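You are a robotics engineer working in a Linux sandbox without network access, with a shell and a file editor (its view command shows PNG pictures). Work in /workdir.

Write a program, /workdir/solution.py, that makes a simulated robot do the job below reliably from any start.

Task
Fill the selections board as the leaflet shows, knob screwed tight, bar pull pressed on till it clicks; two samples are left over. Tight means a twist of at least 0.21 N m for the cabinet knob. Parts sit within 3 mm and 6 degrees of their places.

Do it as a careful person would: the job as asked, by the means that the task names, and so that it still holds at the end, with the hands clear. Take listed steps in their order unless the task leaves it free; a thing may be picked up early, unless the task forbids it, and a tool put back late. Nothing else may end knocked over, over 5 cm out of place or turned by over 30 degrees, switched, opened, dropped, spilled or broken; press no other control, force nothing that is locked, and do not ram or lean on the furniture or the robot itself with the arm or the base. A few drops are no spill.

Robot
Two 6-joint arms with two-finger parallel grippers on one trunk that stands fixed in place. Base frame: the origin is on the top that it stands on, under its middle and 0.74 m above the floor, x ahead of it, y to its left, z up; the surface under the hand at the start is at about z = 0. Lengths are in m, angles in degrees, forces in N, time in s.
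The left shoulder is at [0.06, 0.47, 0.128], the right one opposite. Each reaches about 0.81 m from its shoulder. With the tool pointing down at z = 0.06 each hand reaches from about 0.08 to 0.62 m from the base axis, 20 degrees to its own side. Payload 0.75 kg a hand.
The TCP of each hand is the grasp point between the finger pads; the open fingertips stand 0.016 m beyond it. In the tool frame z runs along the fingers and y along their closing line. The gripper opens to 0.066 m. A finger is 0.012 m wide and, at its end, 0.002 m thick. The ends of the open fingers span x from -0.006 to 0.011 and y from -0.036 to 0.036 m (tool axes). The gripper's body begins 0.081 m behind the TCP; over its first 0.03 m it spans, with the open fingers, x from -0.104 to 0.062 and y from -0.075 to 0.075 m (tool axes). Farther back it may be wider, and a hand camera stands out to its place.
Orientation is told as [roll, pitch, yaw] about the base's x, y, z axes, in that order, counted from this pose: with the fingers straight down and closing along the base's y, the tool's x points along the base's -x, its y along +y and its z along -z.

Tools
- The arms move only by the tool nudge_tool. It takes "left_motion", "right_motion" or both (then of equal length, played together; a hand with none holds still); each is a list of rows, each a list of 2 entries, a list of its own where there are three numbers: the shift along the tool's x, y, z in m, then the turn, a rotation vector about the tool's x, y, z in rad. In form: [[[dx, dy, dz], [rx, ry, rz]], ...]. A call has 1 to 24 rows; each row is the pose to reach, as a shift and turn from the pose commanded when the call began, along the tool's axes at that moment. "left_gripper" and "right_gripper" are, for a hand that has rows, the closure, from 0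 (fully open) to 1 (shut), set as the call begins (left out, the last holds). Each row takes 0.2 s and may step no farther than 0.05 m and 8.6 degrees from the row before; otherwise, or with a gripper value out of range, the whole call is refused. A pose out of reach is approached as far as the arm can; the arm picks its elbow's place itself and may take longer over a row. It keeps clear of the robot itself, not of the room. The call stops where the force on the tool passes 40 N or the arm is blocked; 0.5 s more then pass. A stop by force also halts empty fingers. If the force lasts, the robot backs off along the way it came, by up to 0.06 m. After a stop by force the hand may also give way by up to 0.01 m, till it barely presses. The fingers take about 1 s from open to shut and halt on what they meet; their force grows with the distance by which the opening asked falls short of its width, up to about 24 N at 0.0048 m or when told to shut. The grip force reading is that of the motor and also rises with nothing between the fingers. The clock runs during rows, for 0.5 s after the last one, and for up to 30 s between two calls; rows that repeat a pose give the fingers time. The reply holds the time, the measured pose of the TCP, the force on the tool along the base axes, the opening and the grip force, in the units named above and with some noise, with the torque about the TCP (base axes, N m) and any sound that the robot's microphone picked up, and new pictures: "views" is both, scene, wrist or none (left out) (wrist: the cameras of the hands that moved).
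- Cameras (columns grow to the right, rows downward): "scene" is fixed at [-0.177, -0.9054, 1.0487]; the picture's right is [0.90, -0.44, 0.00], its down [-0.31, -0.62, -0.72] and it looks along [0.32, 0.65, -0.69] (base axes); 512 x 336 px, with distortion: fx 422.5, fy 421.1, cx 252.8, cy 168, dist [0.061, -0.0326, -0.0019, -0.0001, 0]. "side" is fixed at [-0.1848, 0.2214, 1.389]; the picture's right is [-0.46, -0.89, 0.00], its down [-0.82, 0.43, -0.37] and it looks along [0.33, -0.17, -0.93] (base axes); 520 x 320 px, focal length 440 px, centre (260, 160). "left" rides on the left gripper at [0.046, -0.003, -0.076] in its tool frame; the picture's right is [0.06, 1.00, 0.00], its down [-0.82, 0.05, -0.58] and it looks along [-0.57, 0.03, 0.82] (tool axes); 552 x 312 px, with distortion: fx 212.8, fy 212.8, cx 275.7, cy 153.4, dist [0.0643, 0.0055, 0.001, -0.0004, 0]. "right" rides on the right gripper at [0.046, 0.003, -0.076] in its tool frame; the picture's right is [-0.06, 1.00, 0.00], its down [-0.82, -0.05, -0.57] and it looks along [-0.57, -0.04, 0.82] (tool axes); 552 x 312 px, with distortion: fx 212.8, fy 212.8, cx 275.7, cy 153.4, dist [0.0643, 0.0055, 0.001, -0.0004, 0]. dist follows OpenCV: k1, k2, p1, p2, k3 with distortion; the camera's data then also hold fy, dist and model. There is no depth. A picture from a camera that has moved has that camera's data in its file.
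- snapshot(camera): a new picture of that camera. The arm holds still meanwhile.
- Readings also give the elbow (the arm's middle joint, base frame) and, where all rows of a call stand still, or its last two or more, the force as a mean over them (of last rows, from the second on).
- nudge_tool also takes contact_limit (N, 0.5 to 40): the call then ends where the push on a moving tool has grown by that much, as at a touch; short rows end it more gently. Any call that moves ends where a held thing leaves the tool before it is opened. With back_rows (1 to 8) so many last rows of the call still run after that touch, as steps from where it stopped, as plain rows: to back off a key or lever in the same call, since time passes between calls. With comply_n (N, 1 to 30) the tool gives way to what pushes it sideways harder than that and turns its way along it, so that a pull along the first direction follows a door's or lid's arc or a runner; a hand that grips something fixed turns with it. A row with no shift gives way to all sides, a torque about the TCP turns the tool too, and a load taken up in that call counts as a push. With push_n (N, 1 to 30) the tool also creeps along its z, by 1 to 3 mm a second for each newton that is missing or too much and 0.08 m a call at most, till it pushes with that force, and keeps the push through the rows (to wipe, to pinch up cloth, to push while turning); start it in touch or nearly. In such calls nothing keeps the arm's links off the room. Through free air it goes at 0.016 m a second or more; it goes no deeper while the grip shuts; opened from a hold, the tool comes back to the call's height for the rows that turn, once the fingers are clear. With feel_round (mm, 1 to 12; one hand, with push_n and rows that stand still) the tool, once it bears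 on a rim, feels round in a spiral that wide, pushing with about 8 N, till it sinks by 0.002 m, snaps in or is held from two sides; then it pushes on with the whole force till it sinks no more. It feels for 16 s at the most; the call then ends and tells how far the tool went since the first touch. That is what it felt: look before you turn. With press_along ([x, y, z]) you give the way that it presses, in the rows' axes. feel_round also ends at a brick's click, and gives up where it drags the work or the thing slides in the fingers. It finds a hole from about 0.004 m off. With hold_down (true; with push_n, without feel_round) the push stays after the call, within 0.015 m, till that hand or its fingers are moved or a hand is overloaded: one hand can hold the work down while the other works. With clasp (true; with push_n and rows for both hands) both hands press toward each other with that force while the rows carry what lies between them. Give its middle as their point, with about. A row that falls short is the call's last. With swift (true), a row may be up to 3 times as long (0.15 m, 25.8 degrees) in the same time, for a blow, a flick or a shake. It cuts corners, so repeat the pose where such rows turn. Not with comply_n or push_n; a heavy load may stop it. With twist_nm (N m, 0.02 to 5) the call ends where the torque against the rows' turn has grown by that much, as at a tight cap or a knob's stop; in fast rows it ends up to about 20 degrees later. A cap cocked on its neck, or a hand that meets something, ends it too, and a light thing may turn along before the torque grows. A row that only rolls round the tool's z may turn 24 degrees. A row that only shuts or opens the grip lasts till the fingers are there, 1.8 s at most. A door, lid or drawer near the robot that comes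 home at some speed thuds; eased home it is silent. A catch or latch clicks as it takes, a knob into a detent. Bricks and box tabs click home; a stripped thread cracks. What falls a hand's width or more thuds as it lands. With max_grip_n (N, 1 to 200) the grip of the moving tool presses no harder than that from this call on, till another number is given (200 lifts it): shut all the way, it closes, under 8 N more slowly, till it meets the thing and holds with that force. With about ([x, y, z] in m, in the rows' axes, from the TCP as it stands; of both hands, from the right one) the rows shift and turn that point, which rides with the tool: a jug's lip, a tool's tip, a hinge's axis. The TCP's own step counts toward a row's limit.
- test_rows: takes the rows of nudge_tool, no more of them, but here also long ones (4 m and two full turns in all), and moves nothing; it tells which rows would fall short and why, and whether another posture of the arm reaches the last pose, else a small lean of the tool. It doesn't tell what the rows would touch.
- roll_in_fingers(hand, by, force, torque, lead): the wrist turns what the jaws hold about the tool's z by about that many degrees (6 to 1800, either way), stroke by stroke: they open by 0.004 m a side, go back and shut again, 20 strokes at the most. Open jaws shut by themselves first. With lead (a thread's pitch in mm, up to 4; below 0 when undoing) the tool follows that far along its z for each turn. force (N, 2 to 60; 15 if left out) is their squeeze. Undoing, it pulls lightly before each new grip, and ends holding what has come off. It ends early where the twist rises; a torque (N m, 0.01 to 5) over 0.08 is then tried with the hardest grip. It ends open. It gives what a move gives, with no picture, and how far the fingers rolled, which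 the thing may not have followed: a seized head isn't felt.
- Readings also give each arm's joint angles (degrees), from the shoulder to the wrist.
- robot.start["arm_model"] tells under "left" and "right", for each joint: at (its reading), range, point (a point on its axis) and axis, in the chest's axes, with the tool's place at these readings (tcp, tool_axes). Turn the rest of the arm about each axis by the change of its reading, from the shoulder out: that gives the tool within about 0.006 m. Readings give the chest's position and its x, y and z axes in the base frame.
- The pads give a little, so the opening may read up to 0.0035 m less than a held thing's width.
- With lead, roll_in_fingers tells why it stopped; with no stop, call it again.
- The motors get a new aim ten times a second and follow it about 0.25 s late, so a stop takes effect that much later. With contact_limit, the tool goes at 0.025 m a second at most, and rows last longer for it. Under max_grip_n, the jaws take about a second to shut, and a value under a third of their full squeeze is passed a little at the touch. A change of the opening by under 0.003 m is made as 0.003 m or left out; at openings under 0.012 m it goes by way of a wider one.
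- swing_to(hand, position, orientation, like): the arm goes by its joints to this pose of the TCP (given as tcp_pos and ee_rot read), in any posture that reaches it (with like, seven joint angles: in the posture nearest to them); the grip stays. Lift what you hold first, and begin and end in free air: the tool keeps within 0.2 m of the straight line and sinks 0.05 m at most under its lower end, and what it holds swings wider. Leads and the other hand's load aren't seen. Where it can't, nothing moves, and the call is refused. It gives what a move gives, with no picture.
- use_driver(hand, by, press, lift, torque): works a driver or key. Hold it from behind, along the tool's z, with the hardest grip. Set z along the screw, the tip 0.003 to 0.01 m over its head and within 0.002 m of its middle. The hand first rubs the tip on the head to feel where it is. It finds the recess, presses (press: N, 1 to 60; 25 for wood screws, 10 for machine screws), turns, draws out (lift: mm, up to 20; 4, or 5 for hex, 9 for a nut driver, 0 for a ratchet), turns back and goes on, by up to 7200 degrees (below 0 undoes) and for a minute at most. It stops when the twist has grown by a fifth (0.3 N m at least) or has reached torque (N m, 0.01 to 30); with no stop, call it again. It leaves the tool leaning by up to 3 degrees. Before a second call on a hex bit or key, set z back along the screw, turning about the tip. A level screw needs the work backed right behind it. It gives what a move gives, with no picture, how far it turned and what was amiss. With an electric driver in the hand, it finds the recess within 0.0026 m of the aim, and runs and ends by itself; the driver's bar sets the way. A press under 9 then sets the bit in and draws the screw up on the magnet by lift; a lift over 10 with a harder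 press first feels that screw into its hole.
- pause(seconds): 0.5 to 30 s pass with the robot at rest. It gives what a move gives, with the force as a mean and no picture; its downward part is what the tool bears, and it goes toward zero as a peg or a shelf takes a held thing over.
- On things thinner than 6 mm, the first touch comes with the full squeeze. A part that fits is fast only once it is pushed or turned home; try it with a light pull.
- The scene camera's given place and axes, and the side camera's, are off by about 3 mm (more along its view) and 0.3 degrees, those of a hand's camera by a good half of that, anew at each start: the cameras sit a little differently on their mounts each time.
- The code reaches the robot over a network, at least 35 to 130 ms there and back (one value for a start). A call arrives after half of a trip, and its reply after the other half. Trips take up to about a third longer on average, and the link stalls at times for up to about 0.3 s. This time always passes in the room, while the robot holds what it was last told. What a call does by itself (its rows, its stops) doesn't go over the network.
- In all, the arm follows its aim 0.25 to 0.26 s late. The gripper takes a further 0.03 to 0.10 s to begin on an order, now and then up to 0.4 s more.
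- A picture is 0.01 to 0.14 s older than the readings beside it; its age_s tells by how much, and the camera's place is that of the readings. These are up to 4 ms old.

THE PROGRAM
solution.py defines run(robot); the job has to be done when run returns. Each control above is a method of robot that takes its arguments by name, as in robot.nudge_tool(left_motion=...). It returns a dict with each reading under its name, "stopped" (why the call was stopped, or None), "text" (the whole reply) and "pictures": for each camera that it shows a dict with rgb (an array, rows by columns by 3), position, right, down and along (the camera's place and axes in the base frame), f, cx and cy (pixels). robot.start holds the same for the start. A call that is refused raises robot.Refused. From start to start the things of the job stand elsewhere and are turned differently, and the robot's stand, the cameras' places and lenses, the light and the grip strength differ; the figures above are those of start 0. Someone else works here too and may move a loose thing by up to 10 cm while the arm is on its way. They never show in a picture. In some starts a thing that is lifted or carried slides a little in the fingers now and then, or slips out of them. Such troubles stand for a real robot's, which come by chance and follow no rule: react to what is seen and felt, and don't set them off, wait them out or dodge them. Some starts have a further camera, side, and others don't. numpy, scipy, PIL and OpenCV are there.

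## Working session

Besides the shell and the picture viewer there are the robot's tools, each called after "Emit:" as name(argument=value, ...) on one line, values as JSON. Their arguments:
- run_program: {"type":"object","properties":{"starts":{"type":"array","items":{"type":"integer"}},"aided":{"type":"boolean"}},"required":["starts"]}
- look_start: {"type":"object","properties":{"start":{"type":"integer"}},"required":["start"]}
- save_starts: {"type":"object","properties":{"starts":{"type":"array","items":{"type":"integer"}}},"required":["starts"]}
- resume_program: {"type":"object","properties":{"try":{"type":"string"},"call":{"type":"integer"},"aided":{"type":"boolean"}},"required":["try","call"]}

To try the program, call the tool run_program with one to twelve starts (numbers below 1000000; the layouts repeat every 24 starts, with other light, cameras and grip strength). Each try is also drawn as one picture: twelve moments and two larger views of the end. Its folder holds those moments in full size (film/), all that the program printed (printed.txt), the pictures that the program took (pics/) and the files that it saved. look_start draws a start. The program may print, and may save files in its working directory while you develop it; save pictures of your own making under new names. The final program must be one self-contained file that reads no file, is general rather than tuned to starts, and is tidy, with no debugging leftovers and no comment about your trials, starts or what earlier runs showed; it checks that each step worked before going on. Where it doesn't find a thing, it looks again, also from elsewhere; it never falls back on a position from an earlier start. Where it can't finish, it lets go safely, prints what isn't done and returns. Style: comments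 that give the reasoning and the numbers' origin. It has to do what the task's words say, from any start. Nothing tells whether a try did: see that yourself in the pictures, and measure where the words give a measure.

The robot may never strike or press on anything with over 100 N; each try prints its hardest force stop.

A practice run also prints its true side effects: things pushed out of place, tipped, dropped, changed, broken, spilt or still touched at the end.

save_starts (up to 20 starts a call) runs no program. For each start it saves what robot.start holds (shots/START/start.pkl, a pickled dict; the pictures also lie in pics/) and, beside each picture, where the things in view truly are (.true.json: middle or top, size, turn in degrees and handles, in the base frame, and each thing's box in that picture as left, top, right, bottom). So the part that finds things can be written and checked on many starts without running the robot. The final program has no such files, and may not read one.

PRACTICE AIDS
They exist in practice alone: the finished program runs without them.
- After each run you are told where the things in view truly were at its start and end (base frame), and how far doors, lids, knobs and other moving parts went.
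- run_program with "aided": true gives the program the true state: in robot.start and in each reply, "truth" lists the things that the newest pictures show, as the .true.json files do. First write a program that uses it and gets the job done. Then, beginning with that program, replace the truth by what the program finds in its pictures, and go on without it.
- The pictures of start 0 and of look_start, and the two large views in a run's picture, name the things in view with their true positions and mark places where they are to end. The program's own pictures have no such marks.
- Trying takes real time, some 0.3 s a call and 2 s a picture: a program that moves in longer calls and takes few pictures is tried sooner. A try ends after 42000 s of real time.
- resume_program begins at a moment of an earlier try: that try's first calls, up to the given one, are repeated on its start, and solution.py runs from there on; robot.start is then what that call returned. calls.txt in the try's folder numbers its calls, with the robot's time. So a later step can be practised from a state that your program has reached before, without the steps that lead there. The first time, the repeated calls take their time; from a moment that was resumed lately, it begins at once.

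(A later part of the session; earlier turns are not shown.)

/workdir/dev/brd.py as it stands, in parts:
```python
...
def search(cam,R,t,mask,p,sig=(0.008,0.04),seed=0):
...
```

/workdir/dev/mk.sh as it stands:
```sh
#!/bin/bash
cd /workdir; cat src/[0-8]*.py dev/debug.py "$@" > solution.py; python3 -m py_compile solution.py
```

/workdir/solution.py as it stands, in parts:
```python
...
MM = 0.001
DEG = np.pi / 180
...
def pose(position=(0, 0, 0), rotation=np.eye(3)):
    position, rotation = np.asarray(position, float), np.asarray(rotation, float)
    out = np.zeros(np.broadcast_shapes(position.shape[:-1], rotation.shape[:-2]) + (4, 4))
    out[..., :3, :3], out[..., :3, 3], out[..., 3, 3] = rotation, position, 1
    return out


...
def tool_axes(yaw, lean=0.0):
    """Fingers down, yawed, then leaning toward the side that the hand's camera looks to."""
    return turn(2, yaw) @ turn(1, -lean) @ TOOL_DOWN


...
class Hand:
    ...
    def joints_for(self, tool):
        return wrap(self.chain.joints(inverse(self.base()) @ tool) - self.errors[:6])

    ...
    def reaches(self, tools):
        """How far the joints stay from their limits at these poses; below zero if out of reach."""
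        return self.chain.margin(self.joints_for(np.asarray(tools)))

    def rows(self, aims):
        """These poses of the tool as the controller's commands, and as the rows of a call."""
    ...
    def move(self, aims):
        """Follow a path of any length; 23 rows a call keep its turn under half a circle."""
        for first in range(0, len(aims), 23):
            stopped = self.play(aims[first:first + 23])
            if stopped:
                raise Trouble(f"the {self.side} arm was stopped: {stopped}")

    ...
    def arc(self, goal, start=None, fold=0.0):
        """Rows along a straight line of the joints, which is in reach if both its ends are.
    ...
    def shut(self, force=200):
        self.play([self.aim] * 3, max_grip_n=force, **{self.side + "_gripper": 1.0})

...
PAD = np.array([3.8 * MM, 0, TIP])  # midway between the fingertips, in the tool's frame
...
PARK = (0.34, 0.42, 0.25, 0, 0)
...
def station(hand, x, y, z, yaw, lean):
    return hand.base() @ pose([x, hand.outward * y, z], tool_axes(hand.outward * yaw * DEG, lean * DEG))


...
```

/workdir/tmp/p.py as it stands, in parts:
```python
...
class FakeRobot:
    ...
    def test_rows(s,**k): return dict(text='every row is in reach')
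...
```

View /workdir/tmp/a.png

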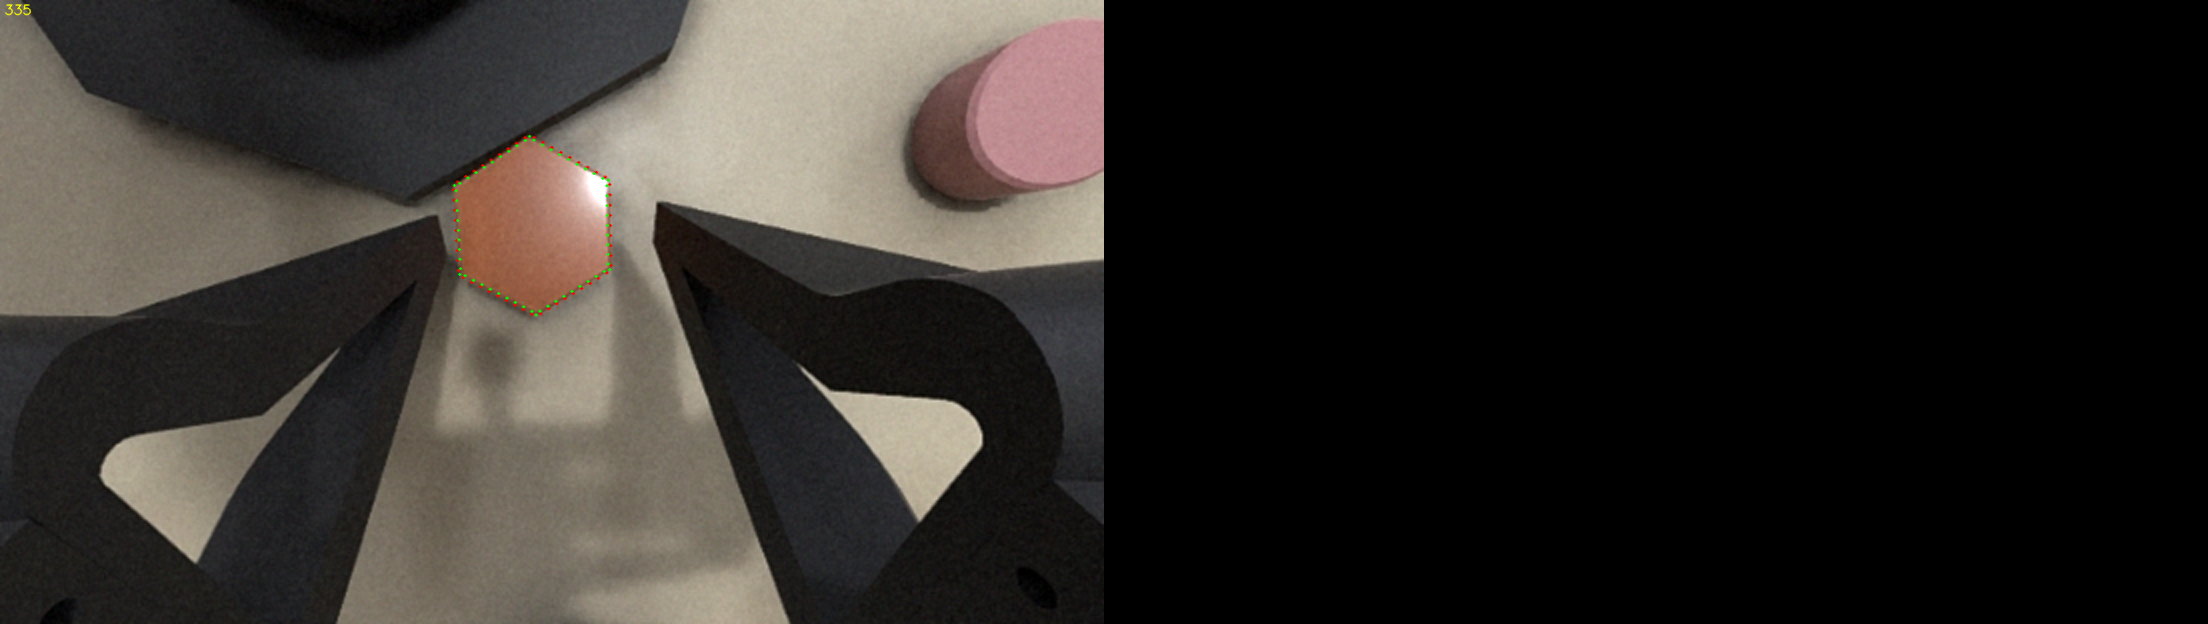

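```bash
cd /workdir && cp solution.py tmp/solution_029.py && cat > tmp/exp.py <<'E'

import re
def run(robot):
    h=Hand(robot,'right');h.move(h.arc(station(h,*PARK)));h.shut()
    sh=h.chain.shoulder
    def first(tools):
        q=h.reaches(tools)
        t=robot.test_rows(**h.rows(tools)[1])['text']
        m=re.search(r'short: row (\d+)',t)
        return (int(m.group(1))-1,'b' if 'body' in t else '?') if m else (None,'')
    for az in(0,-20,22.5,45,90):
      for lean in (-50,):
        out=[]
        for z in(10,25,40,55,70,85,100,115,130,150,170):
            rs=np.linspace(0.175,0.06,24);ax=tool_axes(az*DEG,lean*DEG)
            tools=np.array([pose(np.r_[sh[:2]+r*np.array([np.cos(az*DEG),np.sin(az*DEG)]),z*MM]-ax@PAD,ax) for r in rs])
            ok=np.isfinite(h.joints_for(tools)).all(1)&(abs(h.joints_for(tools)-np.clip(h.joints_for(tools),*h.chain.limits.T))<1e-6).all(1)
            if ok.sum()<2: out.append(f'{z}:-');continue
            k,why=first(tools[ok]);out.append(f'{z}:'+(f'<{rs[ok][-1]*1000:.0f}' if k is None else f'{rs[ok][k]*1000:.0f}{why}'))
        print(az,lean,*out)
    print(h.chain.limits/DEG)
E
dev/mk.sh tmp/exp.py
```

```text
(no output)
```

Emit:
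run_program(starts=[22], aided=true)

```text
start 22: the program ran to its end; ended at 7 s after 57 calls; force stops 0; side effects: none; picture: runs/030_start22/film.png
truly, at the start (base frame, m): oak flooring sample middle [0.491, 0.298, 0.01], turned 87.0 degrees; walnut flooring sample middle [0.436, 0.162, 0.01], turned -95.0 degrees; marble counter sample middle [0.176, 0.356, 0.01], turned -96.0 degrees; granite counter sample middle [0.138, 0.143, 0.01], turned -27.0 degrees; teal hexagon tile middle [0.473, -0.086, 0.009], turned -179.0 degrees; orange hexagon tile middle [0.187, -0.484, 0.009], turned -25.0 degrees; green paint puck middle [0.033, -0.336, 0.009], turned -162.0 degrees; blue paint puck middle [0.326, -0.539, 0.009], turned 149.0 degrees; yellow paint puck middle [0.331, -0.439, 0.009], turned -130.0 degrees; knob backplate middle [0.444, -0.332, 0.005], turned 144.0 degrees; cabinet knob middle [0.115, -0.274, 0.015], turned -133.0 degrees; bar pull middle [0.421, -0.461, 0.007], turned 170.0 degrees; ash flooring sample middle [0.36, 0.25, 0.01], turned -90.0 degrees; selections board middle [0.305, -0.06, 0.023], turned -90.0 degrees; pink paint puck middle [0.222, -0.36, 0.009], turned -90.0 degrees; selections leaflet middle [0.621, -0.023, 0.133], turned -90.0 degrees
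truly, at the end (base frame, m): oak flooring sample middle [0.491, 0.298, 0.01], turned 87.0 degrees; walnut flooring sample middle [0.436, 0.162, 0.01], turned -95.0 degrees; marble counter sample middle [0.176, 0.356, 0.01], turned -96.0 degrees; granite counter sample middle [0.138, 0.143, 0.01], turned -27.0 degrees; teal hexagon tile middle [0.473, -0.086, 0.009], turned -179.0 degrees; orange hexagon tile middle [0.187, -0.484, 0.009], turned -25.0 degrees; green paint puck middle [0.033, -0.336, 0.009], turned -162.0 degrees; blue paint puck middle [0.326, -0.539, 0.009], turned 149.0 degrees; yellow paint puck middle [0.331, -0.439, 0.009], turned -130.0 degrees; knob backplate middle [0.444, -0.332, 0.005], turned 144.0 degrees; cabinet knob middle [0.115, -0.274, 0.015], turned -133.0 degrees; bar pull middle [0.421, -0.461, 0.007], turned 170.0 degrees; ash flooring sample middle [0.36, 0.25, 0.01], turned -90.0 degrees; selections board middle [0.305, -0.06, 0.023], turned -90.0 degrees; pink paint puck middle [0.222, -0.36, 0.009], turned -90.0 degrees; selections leaflet middle [0.621, -0.023, 0.133], turned -90.0 degrees
0 -50 10:90b 25:100b 40:105b 55:105b 70:105b 85:100b 100:60b 115:<60 130:<60 150:<60 170:<60
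-20 -50 10:100b 25:110b 40:115b 55:115b 70:115b 85:110b 100:60b 115:<60 130:<60 150:<60 170:<60
22.5 -50 10:95b 25:110b 40:115b 55:115b 70:115b 85:105b 100:60b 115:<60 130:<60 150:<60 170:<60
45 -50 10:95b 25:110b 40:110b 55:110b 70:110b 85:105b 100:60b 115:<60 130:<60 150:<60 170:<60
90 -50 10:90b 25:105b 40:105b 55:105b 70:105b 85:105b 100:60b 115:<60 130:<60 150:<60 170:<60
[[-175.  175.]
 [-104.   70.]
 [   2.  178.]
 [-175.  175.]
 [-105.  126.]
 [-175.  175.]]
```

```bash
cd /workdir && ls src dev tmp | head -120 && wc -l src/*
```

```text
dev:
ba.py
ba2.py
brd.py
cam.py
common.py
debug.py
e1.py
e2.py
e3.py
e4.py
e5.py
em.py
final.sh
kin.py
layouts.py
lib0.py
lib1.py
load.py
mk.sh
mont.py
res.sh
seat.py
show.py
sum.sh
trk.py
x0.py
x1.py
x2.py
x3.py

src:
10_geometry.py
20_camera.py
25_fingers.py
30_board.py
40_parts.py
45_search.py
48_scene.py
50_hand.py
60_plan.py
70_job.py

tmp:
V.pkl
V2.pkl
a.png
b.png
col.pkl
door.png
e1.py
exp.py
f.py
h1.py
h2.py
h3.py
h4.py
h5.py
h6.py
h7.py
h8.py
h9.py
k1.py
l.py
l2.py
l3.py
m1.py
m_left_0.png
m_left_1.png
m_right_0.png
m_right_1.png
m_scene_0.png
m_scene_1.png
m_side_0.png
m_side_1.png
o1
o1.txt
o2
o2.txt
o_100,12,12,1.1,13.txt
o_99.4,12.7,12.7,1,12.7.txt
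p.py
p1.txt
p2.txt
p3.py
q.py
r1.py
s.py
s1.py
s2.py
s3.py
s4.py
short.py
solution_029.py
src_ctx4
src_ctx5
src_ctx6
src_ctx7
t.py
top.png
trk_005_start0.pkl
trk_006_start1.pkl
trk_006_start2.pkl
v.py
w.py
   137 src/10_geometry.py
   144 src/20_camera.py
    54 src/25_fingers.py
   146 src/30_board.py
   291 src/40_parts.py
   126 src/45_search.py
   113 src/48_scene.py
   291 src/50_hand.py
   278 src/60_plan.py
   551 src/70_job.py
  2131 total
```

```bash
cd /workdir && cat src/48_scene.py && cat src/60_plan.py
```

```text
# --------------------------------------------------------------------------------------
# The scene: where everything is. Poses are told in the frame that the board had at first.
# --------------------------------------------------------------------------------------
BOARD_SLAB = Body(prism(rectangle(*BOARD_SIZE), BOARD_TOP), spacing=8 * MM)
DOOR = Body(prism(DOOR_RIM, DOOR_TOP), spacing=5 * MM)
STUD_AND_PINS = Body(prism(STUD + regular(6 * MM, 4), STUD_TOP),
                     *(prism(PINS + [x, 0] + regular(6 * MM, 4), PIN_TOP) for x in (-POST, POST)))

# The robot's own fixed pieces as its cameras show them: a mast, and a plate and turret per arm.
MAST = Body(prism(regular(0.105, 12), 0.04), prism(regular(0.07, 12), 0.5), spacing=10 * MM)
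ARM_FOOT = Body(prism(regular(0.2, 8), 0.02), prism(regular(0.12, 12), 0.17), spacing=10 * MM)

FOUND = 1.0  # the score of fit_resting from which a part counts as seen; a good view gives 1.6


class Scene:
    def __init__(self, base, shoulders):
        self.parts = make_parts()
        self.board = pose()
        self.leaflet = None
        self.robot = [(MAST, base)] + [(ARM_FOOT, base @ pose([x, y, 0])) for x, y, _ in shoulders]
        self.footholds = []  # where things have been seen to stand on the table
        self.inland = np.zeros(PLAN.shape[:2])  # each cell's distance from anything but sure table

    def seat(self, part):
        """Where a part belongs, in the board's own frame."""
        if part.name in RECESSES:
            return pose([*np.array(RECESSES[part.name][0]) * MM, RECESS_FLOOR])
        return pose({"backplate": [*STUD, STUD_FOOT], "knob": [*STUD, STUD_FOOT + 10 * MM],
                     "pull": [*PINS, DOOR_TOP]}[part.name])

    def seated(self):
        """The bodies that are on the board for good, with their poses in its frame."""
        return [(part.body, self.seat(part)) for part in self.parts.values() if part.seated]

    def board_bodies(self):
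        return [(body, self.board @ T) for body, T in
                [(BOARD_SLAB, pose()), (DOOR, pose()), (STUD_AND_PINS, pose())] + self.seated()]

    def obstacles(self, but=None):
        loose = [(part.body, part.pose) for part in self.parts.values()
                 if part.pose is not None and not part.seated and part is not but]
        leaflet = [] if self.leaflet is None else [(LEAFLET, self.leaflet)]
        return self.robot + self.board_bodies() + loose + leaflet

    def plan_heights(self, bodies):
        """The height of the tallest of these bodies over each cell of the plan."""
        heights = np.zeros(PLAN.shape[:2], np.float32)
        pieces = [apply(T, corners) for body, T in bodies for corners in body.pieces]
        for corners in sorted(pieces, key=lambda corners: corners[:, 2].max()):
            paint_hull(heights, corners, corners[:, 2].max())
        return heights

    def read_survey(self, views):
        """Find the leaflet and all loose parts anew in pictures that cover the table."""
        leaflet, score = locate_leaflet(views)
        if score > 0.3:
            self.leaflet = leaflet
        tall = self.robot + ([] if self.leaflet is None else [(LEAFLET, self.leaflet)])
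        if self.leaflet is not None:
            for view in views:
                hide(view, LEAFLET, self.leaflet)  # it has pictures of the parts on it
        support = self.plan_heights([entry for entry in self.board_bodies() if entry[0] is not STUD_AND_PINS])
        loose = [part for part in self.parts.values() if not part.seated]
        chances = plan_maps(views, {part.colour for part in loose} | {"table"}, support + 16 * MM)
        free = self.plan_heights(tall) == 0
        taken = [apply(self.board @ T, body.middle[None])[0] for body, T in self.seated()]
        candidates = []
        for part in loose:
            part.pose = None
            for rest in part.rests:
                for at, yaw in plan_matches(part, rest, chances[part.colour], free, 5):
                    candidates += self.tries_at(part, views, flat_pose(*at, 0, yaw) @ rest, support)
        # The best matches go first, and two parts never share a place.
        for score, part, T in sorted(candidates, key=lambda entry: -entry[0]):
            middle = apply(T, part.body.middle[None])[0]
            if score > FOUND and part.pose is None and all(
                    np.linalg.norm(middle - other) > 14 * MM for other in taken):
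                part.pose = T
                part.score = score  #D
                taken.append(middle)
        self.candidates = candidates  #D
        self.map_table(chances["table"])

    def map_table(self, chance):
        """The floor can have the table's colour, so the table is sure only between what stands on it."""
        self.footholds += [T[:3, 3] for _, T in self.obstacles()]
        between = np.zeros(PLAN.shape[:2], np.uint8)
        paint_hull(between, np.array(self.footholds), 1)
        known = cv2.dilate(self.plan_heights(self.obstacles()), np.ones((13, 13), np.uint8)) > 0
        table = known | (cv2.blur(chance, (5, 5)) > 0.35)
        self.inland = between * CELL * cv2.distanceTransform(np.uint8(table), cv2.DIST_L2, 5)

    def free_places(self, part):
        """Places on the table with room for a part, well away from its edges, and that room."""
        free = np.uint8(self.plan_heights(self.obstacles(part)) == 0)
        room = np.minimum(CELL * cv2.distanceTransform(free, cv2.DIST_L2, 5), self.inland - 40 * MM)
        room = room[::8, ::8] - np.linalg.norm(part.body.corners[:, :2], axis=1).max()
        return PLAN[::8, ::8][room > 10 * MM], room[room > 10 * MM]

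    def tries_at(self, part, views, T, support):
        """Fits of a part near T: level on the table, and at any height and tilt on the board."""
        middle = apply(T, part.body.middle[None])[0]
        near = np.linalg.norm(PLAN - middle[:2], axis=-1) < 15 * MM
        tries = []
        for height in np.unique(np.round(support[near], 2)):
            start = shifted(T, UP * support[near][abs(support[near] - height) < 6 * MM].max())
            chosen = best_views(views, middle + UP * height)
            found, score = fit_resting(part, chosen, start, 4 * MM, 8 * DEG if support[near].any() else 0)
            tries.append((score, part, found))
        return tries


# --------------------------------------------------------------------------------------
# Planning: which hand takes a part how, by way of which places, and along which path
# --------------------------------------------------------------------------------------
PAD = np.array([3.8 * MM, 0, TIP])  # midway between the fingertips, in the tool's frame
ROOMY = 40 * MM  # more room than this is not told apart
FIRST_TURN = 255 * DEG  # the wrist's turn that works the knob onto its stud before it is let go


def grid(xs, ys, zs):
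    return np.stack(np.meshgrid(xs, ys, zs), axis=-1).reshape(-1, 3) * MM


def finger_points(opening):
    """Points over both fingers, which taper from their feet to a tip of 12 by 2.5 mm."""
    z = np.array([16, 13, 10, 7, 4, 0, -5, -12, -20, -30, -41, -60])
    back, front, thick = (np.interp(z, [-81, -41, 16], sizes)
                          for sizes in ([-35, -23, -2], [35, 26, 10], [42, 31, 2.5]))
    points = np.vstack([np.c_[back + share * (front - back), outer * thick, z] for share, outer in
                        ((0, 0), (0, 1), (0.25, 1), (0.5, 1), (0.75, 1), (1, 1), (1, 0))])
    points = points * MM + [0, opening / 2, 0]
    return np.vstack([points, points * [1, -1, 1]])


# The gripper's body as the robot's description gives it, its camera, and the wrist behind it.
HOUSING = np.vstack([grid(np.linspace(-104, 62, 9), np.linspace(-75, 75, 8), [-81]),
                     grid([-104, 62], np.linspace(-75, 75, 6), [-111]),
                     grid(np.linspace(-70, 30, 4), [-75, 75], [-111]),
                     grid([32, 62], [-16, 16], [-62]),
                     grid([-70, 0, 62], [-60, 0, 60], [-140]), grid([-45, 0, 45], [-45, 0, 45], [-190])])


def clearance(tools, points, obstacles, overhang=False):
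    """For each pose of the tool, how far these points of it stay from the obstacles.

    With overhang, what is lower than all the points does not count. The table is granted
    10 mm: its height is well known, and a part that is set down touches it first."""
    points = apply(tools, points)
    low, high = points.min(axis=1), points.max(axis=1)
    room = np.minimum(low[:, 2] + 10 * MM, ROOMY)
    for body, T in obstacles:
        corners = apply(T, body.corners)
        near = ((low < corners.max(axis=0) + ROOMY) & (high > corners.min(axis=0) - ROOMY)).all(axis=1)
        if overhang:
            near &= low[:, 2] < corners[:, 2].max()
        local = apply(inverse(T), points[near])
        close = ((local > body.low - ROOMY) & (local < body.high + ROOMY)).all(axis=-1)
        distances = np.full(close.shape, ROOMY)
        distances[close] = body.distances(local[close])
        room[near] = np.minimum(room[near], distances.min(axis=1))
    return room


def shortage(have, want, least):
    """A cost that is 1 at want, grows fast below it and is endless below least."""
    return np.where(have > least, (want / np.maximum(have, least)) ** 2, np.inf)


class Grasp:
    """The tool's pose in a part's frame, what it costs, and whether it can seat the part."""

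    def __init__(self, tip, axes, cost=0.0, seats=True, on_tool=PAD):
        self.tool = pose(np.array(tip) * MM - axes @ on_tool, axes)
        self.cost, self.seats = cost, seats


def grasps(part):
    leans = np.array([0, -10, 10, -20, 20, -30, 30]) * DEG
    # Leaning forward costs more: the camera then looks flatly along the table.
    costs = (leans / np.where(leans > 0, 22 * DEG, 30 * DEG)) ** 2
    if part.name != "pull":
        # The fingertips end 3 mm above a recess's rim, and take the knob round its whole head.
        # A slab is held 20 mm off its middle, so that the camera sees both of its ends.
        along = -20 * (part.period == 180 * DEG)
        tip = {"backplate": 4, "knob": 12}.get(part.name, min(part.height / MM - 9, 10))
        yaw = 90 * DEG if part.period == 60 * DEG else 0  # a hexagon's flats face x
        axial = part.name == "knob"  # the wrist has to turn it about its own axis
        return [Grasp([along, 0, tip + 6 * abs(np.sin(lean))], tool_axes(yaw, lean), cost,
                      not (axial and lean), PAD * [not axial, 1, 1])
                for lean, cost in zip(leans, costs) if part.name != "backplate" or abs(lean) < 25 * DEG]
    # Upright, the bar is held off its middle for the same reason.
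    found = [Grasp([-16, 0, 21], tool_axes(0, lean), cost) for lean, cost in zip(leans[:3], costs)]
    lying = part.rests[1][:3, :3].T
    for yaw in (0, np.pi):
        found += [Grasp([0, -3 + 6 * abs(np.sin(lean)), 26.5], lying @ tool_axes(yaw, lean), cost, False)
                  for lean, cost in zip(leans[:5], costs)]
    # To stand it up, the fingers take a post, closing along the bar. Slanting by 36 degrees while
    # it lies and by 54 once it stands, the gripper's body stays just clear of the table.
    slanted = lying @ tool_axes(-90 * DEG, -36 * DEG)
    return found + [Grasp([x / MM, -0.8, 8], slanted, 0.0, False, np.array([-1.3 * MM, 0, TIP]))
                    for x in (-POST, POST)]


class Hold:
    """One hand's fingers round a part that is at pose, and how far they open there."""

    def __init__(self, hand, grasp, pose, opening):
        self.hand, self.grasp, self.pose, self.opening = hand, grasp, pose, opening
        self.tool = pose @ grasp.tool


class Planner:
    RELAY = 3.0  # the cost of putting a part down and taking it up again

    def __init__(self, scene, hands):
        self.scene, self.hands = scene, hands

    def board_in_view(self, hand, tools):
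        """How much of the board's pattern the camera sees ahead of the fingers; 1 is plenty."""
        local = apply(inverse(tools @ hand.mount()) @ self.scene.board, BOARD_EDGES.points[::4])
        uv = hand.lens.pixels(local)
        shown = hand.lens.clear(uv) & (uv[..., 1] < hand.lens.centre[1] + 20) & (local[..., 2] > 0)
        return (shown * (0.1 / np.maximum(local[..., 2], 0.08)) ** 2).sum(axis=1) / 30

    def rate(self, hand, part, tools, at_seat):
        """The cost of each of these poses of the tool, and the opening that suits it."""
        risen = pose(tools[:, :3, 3] + 65 * MM * UP, tools[:, :3, :3])  # where approaches begin
        costs = shortage(np.minimum(hand.reaches(tools), hand.reaches(risen)), 10 * DEG, 3.5 * DEG)
        # Far out, a jerk of the shoulder moves the tool by 4 mm; a wound wrist makes for long ways.
        far = np.linalg.norm(tools[:, :2, 3] - hand.shoulder[:2], axis=1)
        costs += (np.maximum(far - 0.5, 0) / 0.08) ** 2 + 0.3 * np.nan_to_num(hand.wound(tools) / np.pi) ** 2
        if at_seat and part.name == "knob":
            costs[hand.wound(tools) > 165 * DEG - FIRST_TURN] = np.inf
        openings, some = np.zeros(len(tools)), np.isfinite(costs)
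        if some.any():
            tools, obstacles = tools[some], self.scene.obstacles(part)
            room = np.minimum(*(clearance(T, HOUSING, obstacles) for T in (tools, risen[some])))
            costs[some] += shortage(room, 13 * MM, 6 * MM)
            # The tool swerves by up to 5 mm as it lifts, so the fingers open wide where they can.
            widths = part.width + np.array([18, 12, 8]) * MM
            tight = np.array([shortage(clearance(tools, finger_points(width), obstacles, True), 4 * MM, MM)
                              for width in widths]) + [[0], [0.4], [1.2]]
            costs[some] += tight.min(axis=0)
            openings[some] = widths[tight.argmin(axis=0)]
            if at_seat:
                costs[some] += 0.5 / (0.2 + self.board_in_view(hand, tools))
        return costs, openings

    def relay_poses(self, part):
        """A few roomy places, handy for one arm or for both, in every attitude."""
        places, room = self.scene.free_places(part)
        if not len(places):
            return []
        # An arm works best about 0.4 m from its shoulder.
        strain = [abs(np.linalg.norm(places - hand.shoulder[:2], axis=1) - 0.4) for hand in self.hands]
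        chosen = []
        for awkward in strain + [np.maximum(*strain)]:
            merit = np.minimum(room, 70 * MM) - 0.3 * awkward
            for _ in range(2):
                chosen.append(places[merit.argmax()])
                merit[np.linalg.norm(places - chosen[-1], axis=1) < 80 * MM] -= 1
        return [flat_pose(*at, 0, yaw) @ rest for at in np.unique(chosen, axis=0) for rest in part.rests
                for yaw in np.arange(0, (part.period if rest[2, 2] > 0.5 else 2 * np.pi) or 1e-3, 30 * DEG)]

    def table_of_costs(self, part, poses, ways, seat=None):
        """Costs and openings by pose of the part, way of holding it and twin of that pose."""
        twins = np.array(poses)[:, None] @ part.twins()
        costs, openings = np.full((2, len(poses), len(ways), twins.shape[1]), np.inf)
        for k, (hand, grasp) in enumerate(ways):
            if grasp.seats or not seat:
                rated = self.rate(hand, part, (twins @ grasp.tool).reshape(-1, 4, 4), seat)
                costs[:, k], openings[:, k] = np.reshape(rated, (2, len(poses), -1))
        return twins, costs + np.array([grasp.cost for _, grasp in ways])[:, None], openings

    def at_seat(self, part, ways):
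        # At its seat a part is reckoned 2 mm high: it may drop the last bit.
        seat = shifted(self.scene.board @ self.scene.seat(part), 2 * MM * UP)
        return self.table_of_costs(part, [seat], ways, True)

    def best_at_seat(self, part, choices):
        """The best hold on a seated part with one of these grasps."""
        ways = [(hand, grasp) for hand in self.hands for grasp in choices]
        (twins,), (costs,), (openings,) = self.at_seat(part, ways)
        if np.isinf(costs.min()):
            raise Trouble(f"no hand can get at the {part.name} on the board")
        way, twin = np.unravel_index(costs.argmin(), costs.shape)
        return Hold(*ways[way], shifted(twins[twin], -2 * MM * UP), openings[way, twin])

    def next_move(self, part, possible):
        """The holds at which to take a part and to let it go, and whether that is its seat.

        Holds that the test possible turns down are left out."""
        ways = [(hand, grasp) for hand in self.hands for grasp in grasps(part)]
        tables = [self.table_of_costs(part, [part.pose], ways), self.at_seat(part, ways)]
        relays = self.relay_poses(part)
        tables += [self.table_of_costs(part, relays, ways)] if relays else []
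        twins, costs, openings = (np.concatenate(column) for column in zip(*tables))
        for _ in range(40):
            best = costs.min(axis=2)
            # What is still to pay once the part lies at each pose: 0 is its start and 1 its seat.
            onward = np.where(np.arange(len(best)) == 1, 0.0, np.inf)
            for _ in range(2 * bool(relays)):
                onward[2:] = self.RELAY + (best[2:] + (best + onward[:, None]).min(axis=0)).min(axis=1)
            total = best[0] + best + onward[:, None]
            if np.isinf(total.min()):
                break
            target, way = np.unravel_index(total.argmin(), total.shape)
            holds = []
            for k in (0, target):
                twin = costs[k, way].argmin()
                hold = Hold(*ways[way], twins[k, twin], openings[k, way, twin])
                hold.cost = total.min()  #D
                if not possible(hold):
                    log('refused', part.name, k, way, twin)  #D
                    costs[k, way, twin] = np.inf
                    break
                holds.append(hold)
            else:
                return *holds, target == 1
        raise Trouble(f"no hand can take the {part.name} from where it is to its place")

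    def way_out(self, hand):
        """The level step, if one is needed, that keeps a part from catching on a neighbour as it rises."""
        steps = np.c_[np.vstack([[0, 0], regular(13 * MM, 12)]), np.zeros(13)]
        points = np.vstack([finger_points(hand.width), apply(hand.grip, hand.held.body.points)])
        tools = pose(hand.tool[:3, 3] + steps + 5 * MM * UP, hand.tool[:3, :3])
        room = clearance(tools, points, self.scene.obstacles(hand.held), True)
        return steps[room.argmax()] * (room.max() > room[0] + 2 * MM)

    def route(self, hand, goal, then=(), must=False):
        """Rows from where the hand is to goal.

        None if every path is too tight, or if the controller would not go on to the poses then.
        With must, the least tight one will do."""
        if hand.reaches(goal) < 0:
            return None
        points = np.vstack([HOUSING, finger_points(hand.width)[::2]])
        if hand.held:
            points = np.vstack([points, apply(hand.grip, hand.held.body.points[::5])])
        obstacles = self.scene.obstacles(hand.held)
        found, roomy = [], False
        for count, (path, detour) in enumerate(paths(hand, goal)):
            room = clearance(np.array(path), points, obstacles)
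            roomy |= room.min() > min(room[0], room[-1], 16 * MM) - 2 * MM
            if must or room.min() > min(room[0], room[-1], 6 * MM) - MM:
                danger = ((20 * MM / np.maximum(room, MM)) ** 3 - (20 * MM / ROOMY) ** 3).sum()
                found.append((danger + detour, path))
            if roomy and count >= 11:
                break
        for _, path in sorted(found, key=lambda entry: entry[0])[:12 if must else 3]:
            if hand.allowed(path, then):
                self.last_room = clearance(np.array(path), points, obstacles)  #D
                return path
        return None


def paths(hand, goal):
    """Ways to goal that go up, across by the joints, and down, each with a cost for its detour.

    Twelve plain ones come first. The others bend at random, for the gripper's wide body may have
    to turn sooner, later or elsewhere so as not to swing into the leaflet or the mast."""
    random = np.random.default_rng(0)
    for bent in [False] + [True] * 6:
        for height in (70 * MM, 100 * MM, 140 * MM, 200 * MM):
            a, b = (highest(hand, T, height) for T in (hand.aim, goal))
            for fold in (0, 0.5, 1):
                if not bent:
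                    across = hand.arc(b, a, fold)
                else:
                    first, last = hand.joints_for(np.array([a, b]))
                    q = first + random.uniform(0, 1, 4)[[0, 1, 1, 2, 1, 3]] * (last - first)
                    q[0] += random.uniform(-1, 1) * 35 * DEG
                    via = hand.tool_at(q + fold * random.uniform() * np.nan_to_num(FOLDED - q))
                    across = hand.arc(via, a) + hand.arc(b, via)
                # The arm trails its aim, so it waits a row at each corner.
                yield hand.line(a, 15 * MM) + across + [b] + hand.line(goal, 15 * MM, b), 20 * height + 2 * fold


def above(tool, height=40 * MM):
    return shifted(tool, height * UP)


def highest(hand, tool, height):
    """The tool raised to this height, or as far toward it as the arm reaches."""
    poses = pose(tool[:3, 3] + np.linspace(0, max(height - tool[2, 3], 0), 12)[:, None] * UP, tool[:3, :3])
    margins = hand.reaches(poses)
    return poses[np.cumprod(margins > min(2 * DEG, margins[0] - 0.5 * DEG)).sum() - 1]
```

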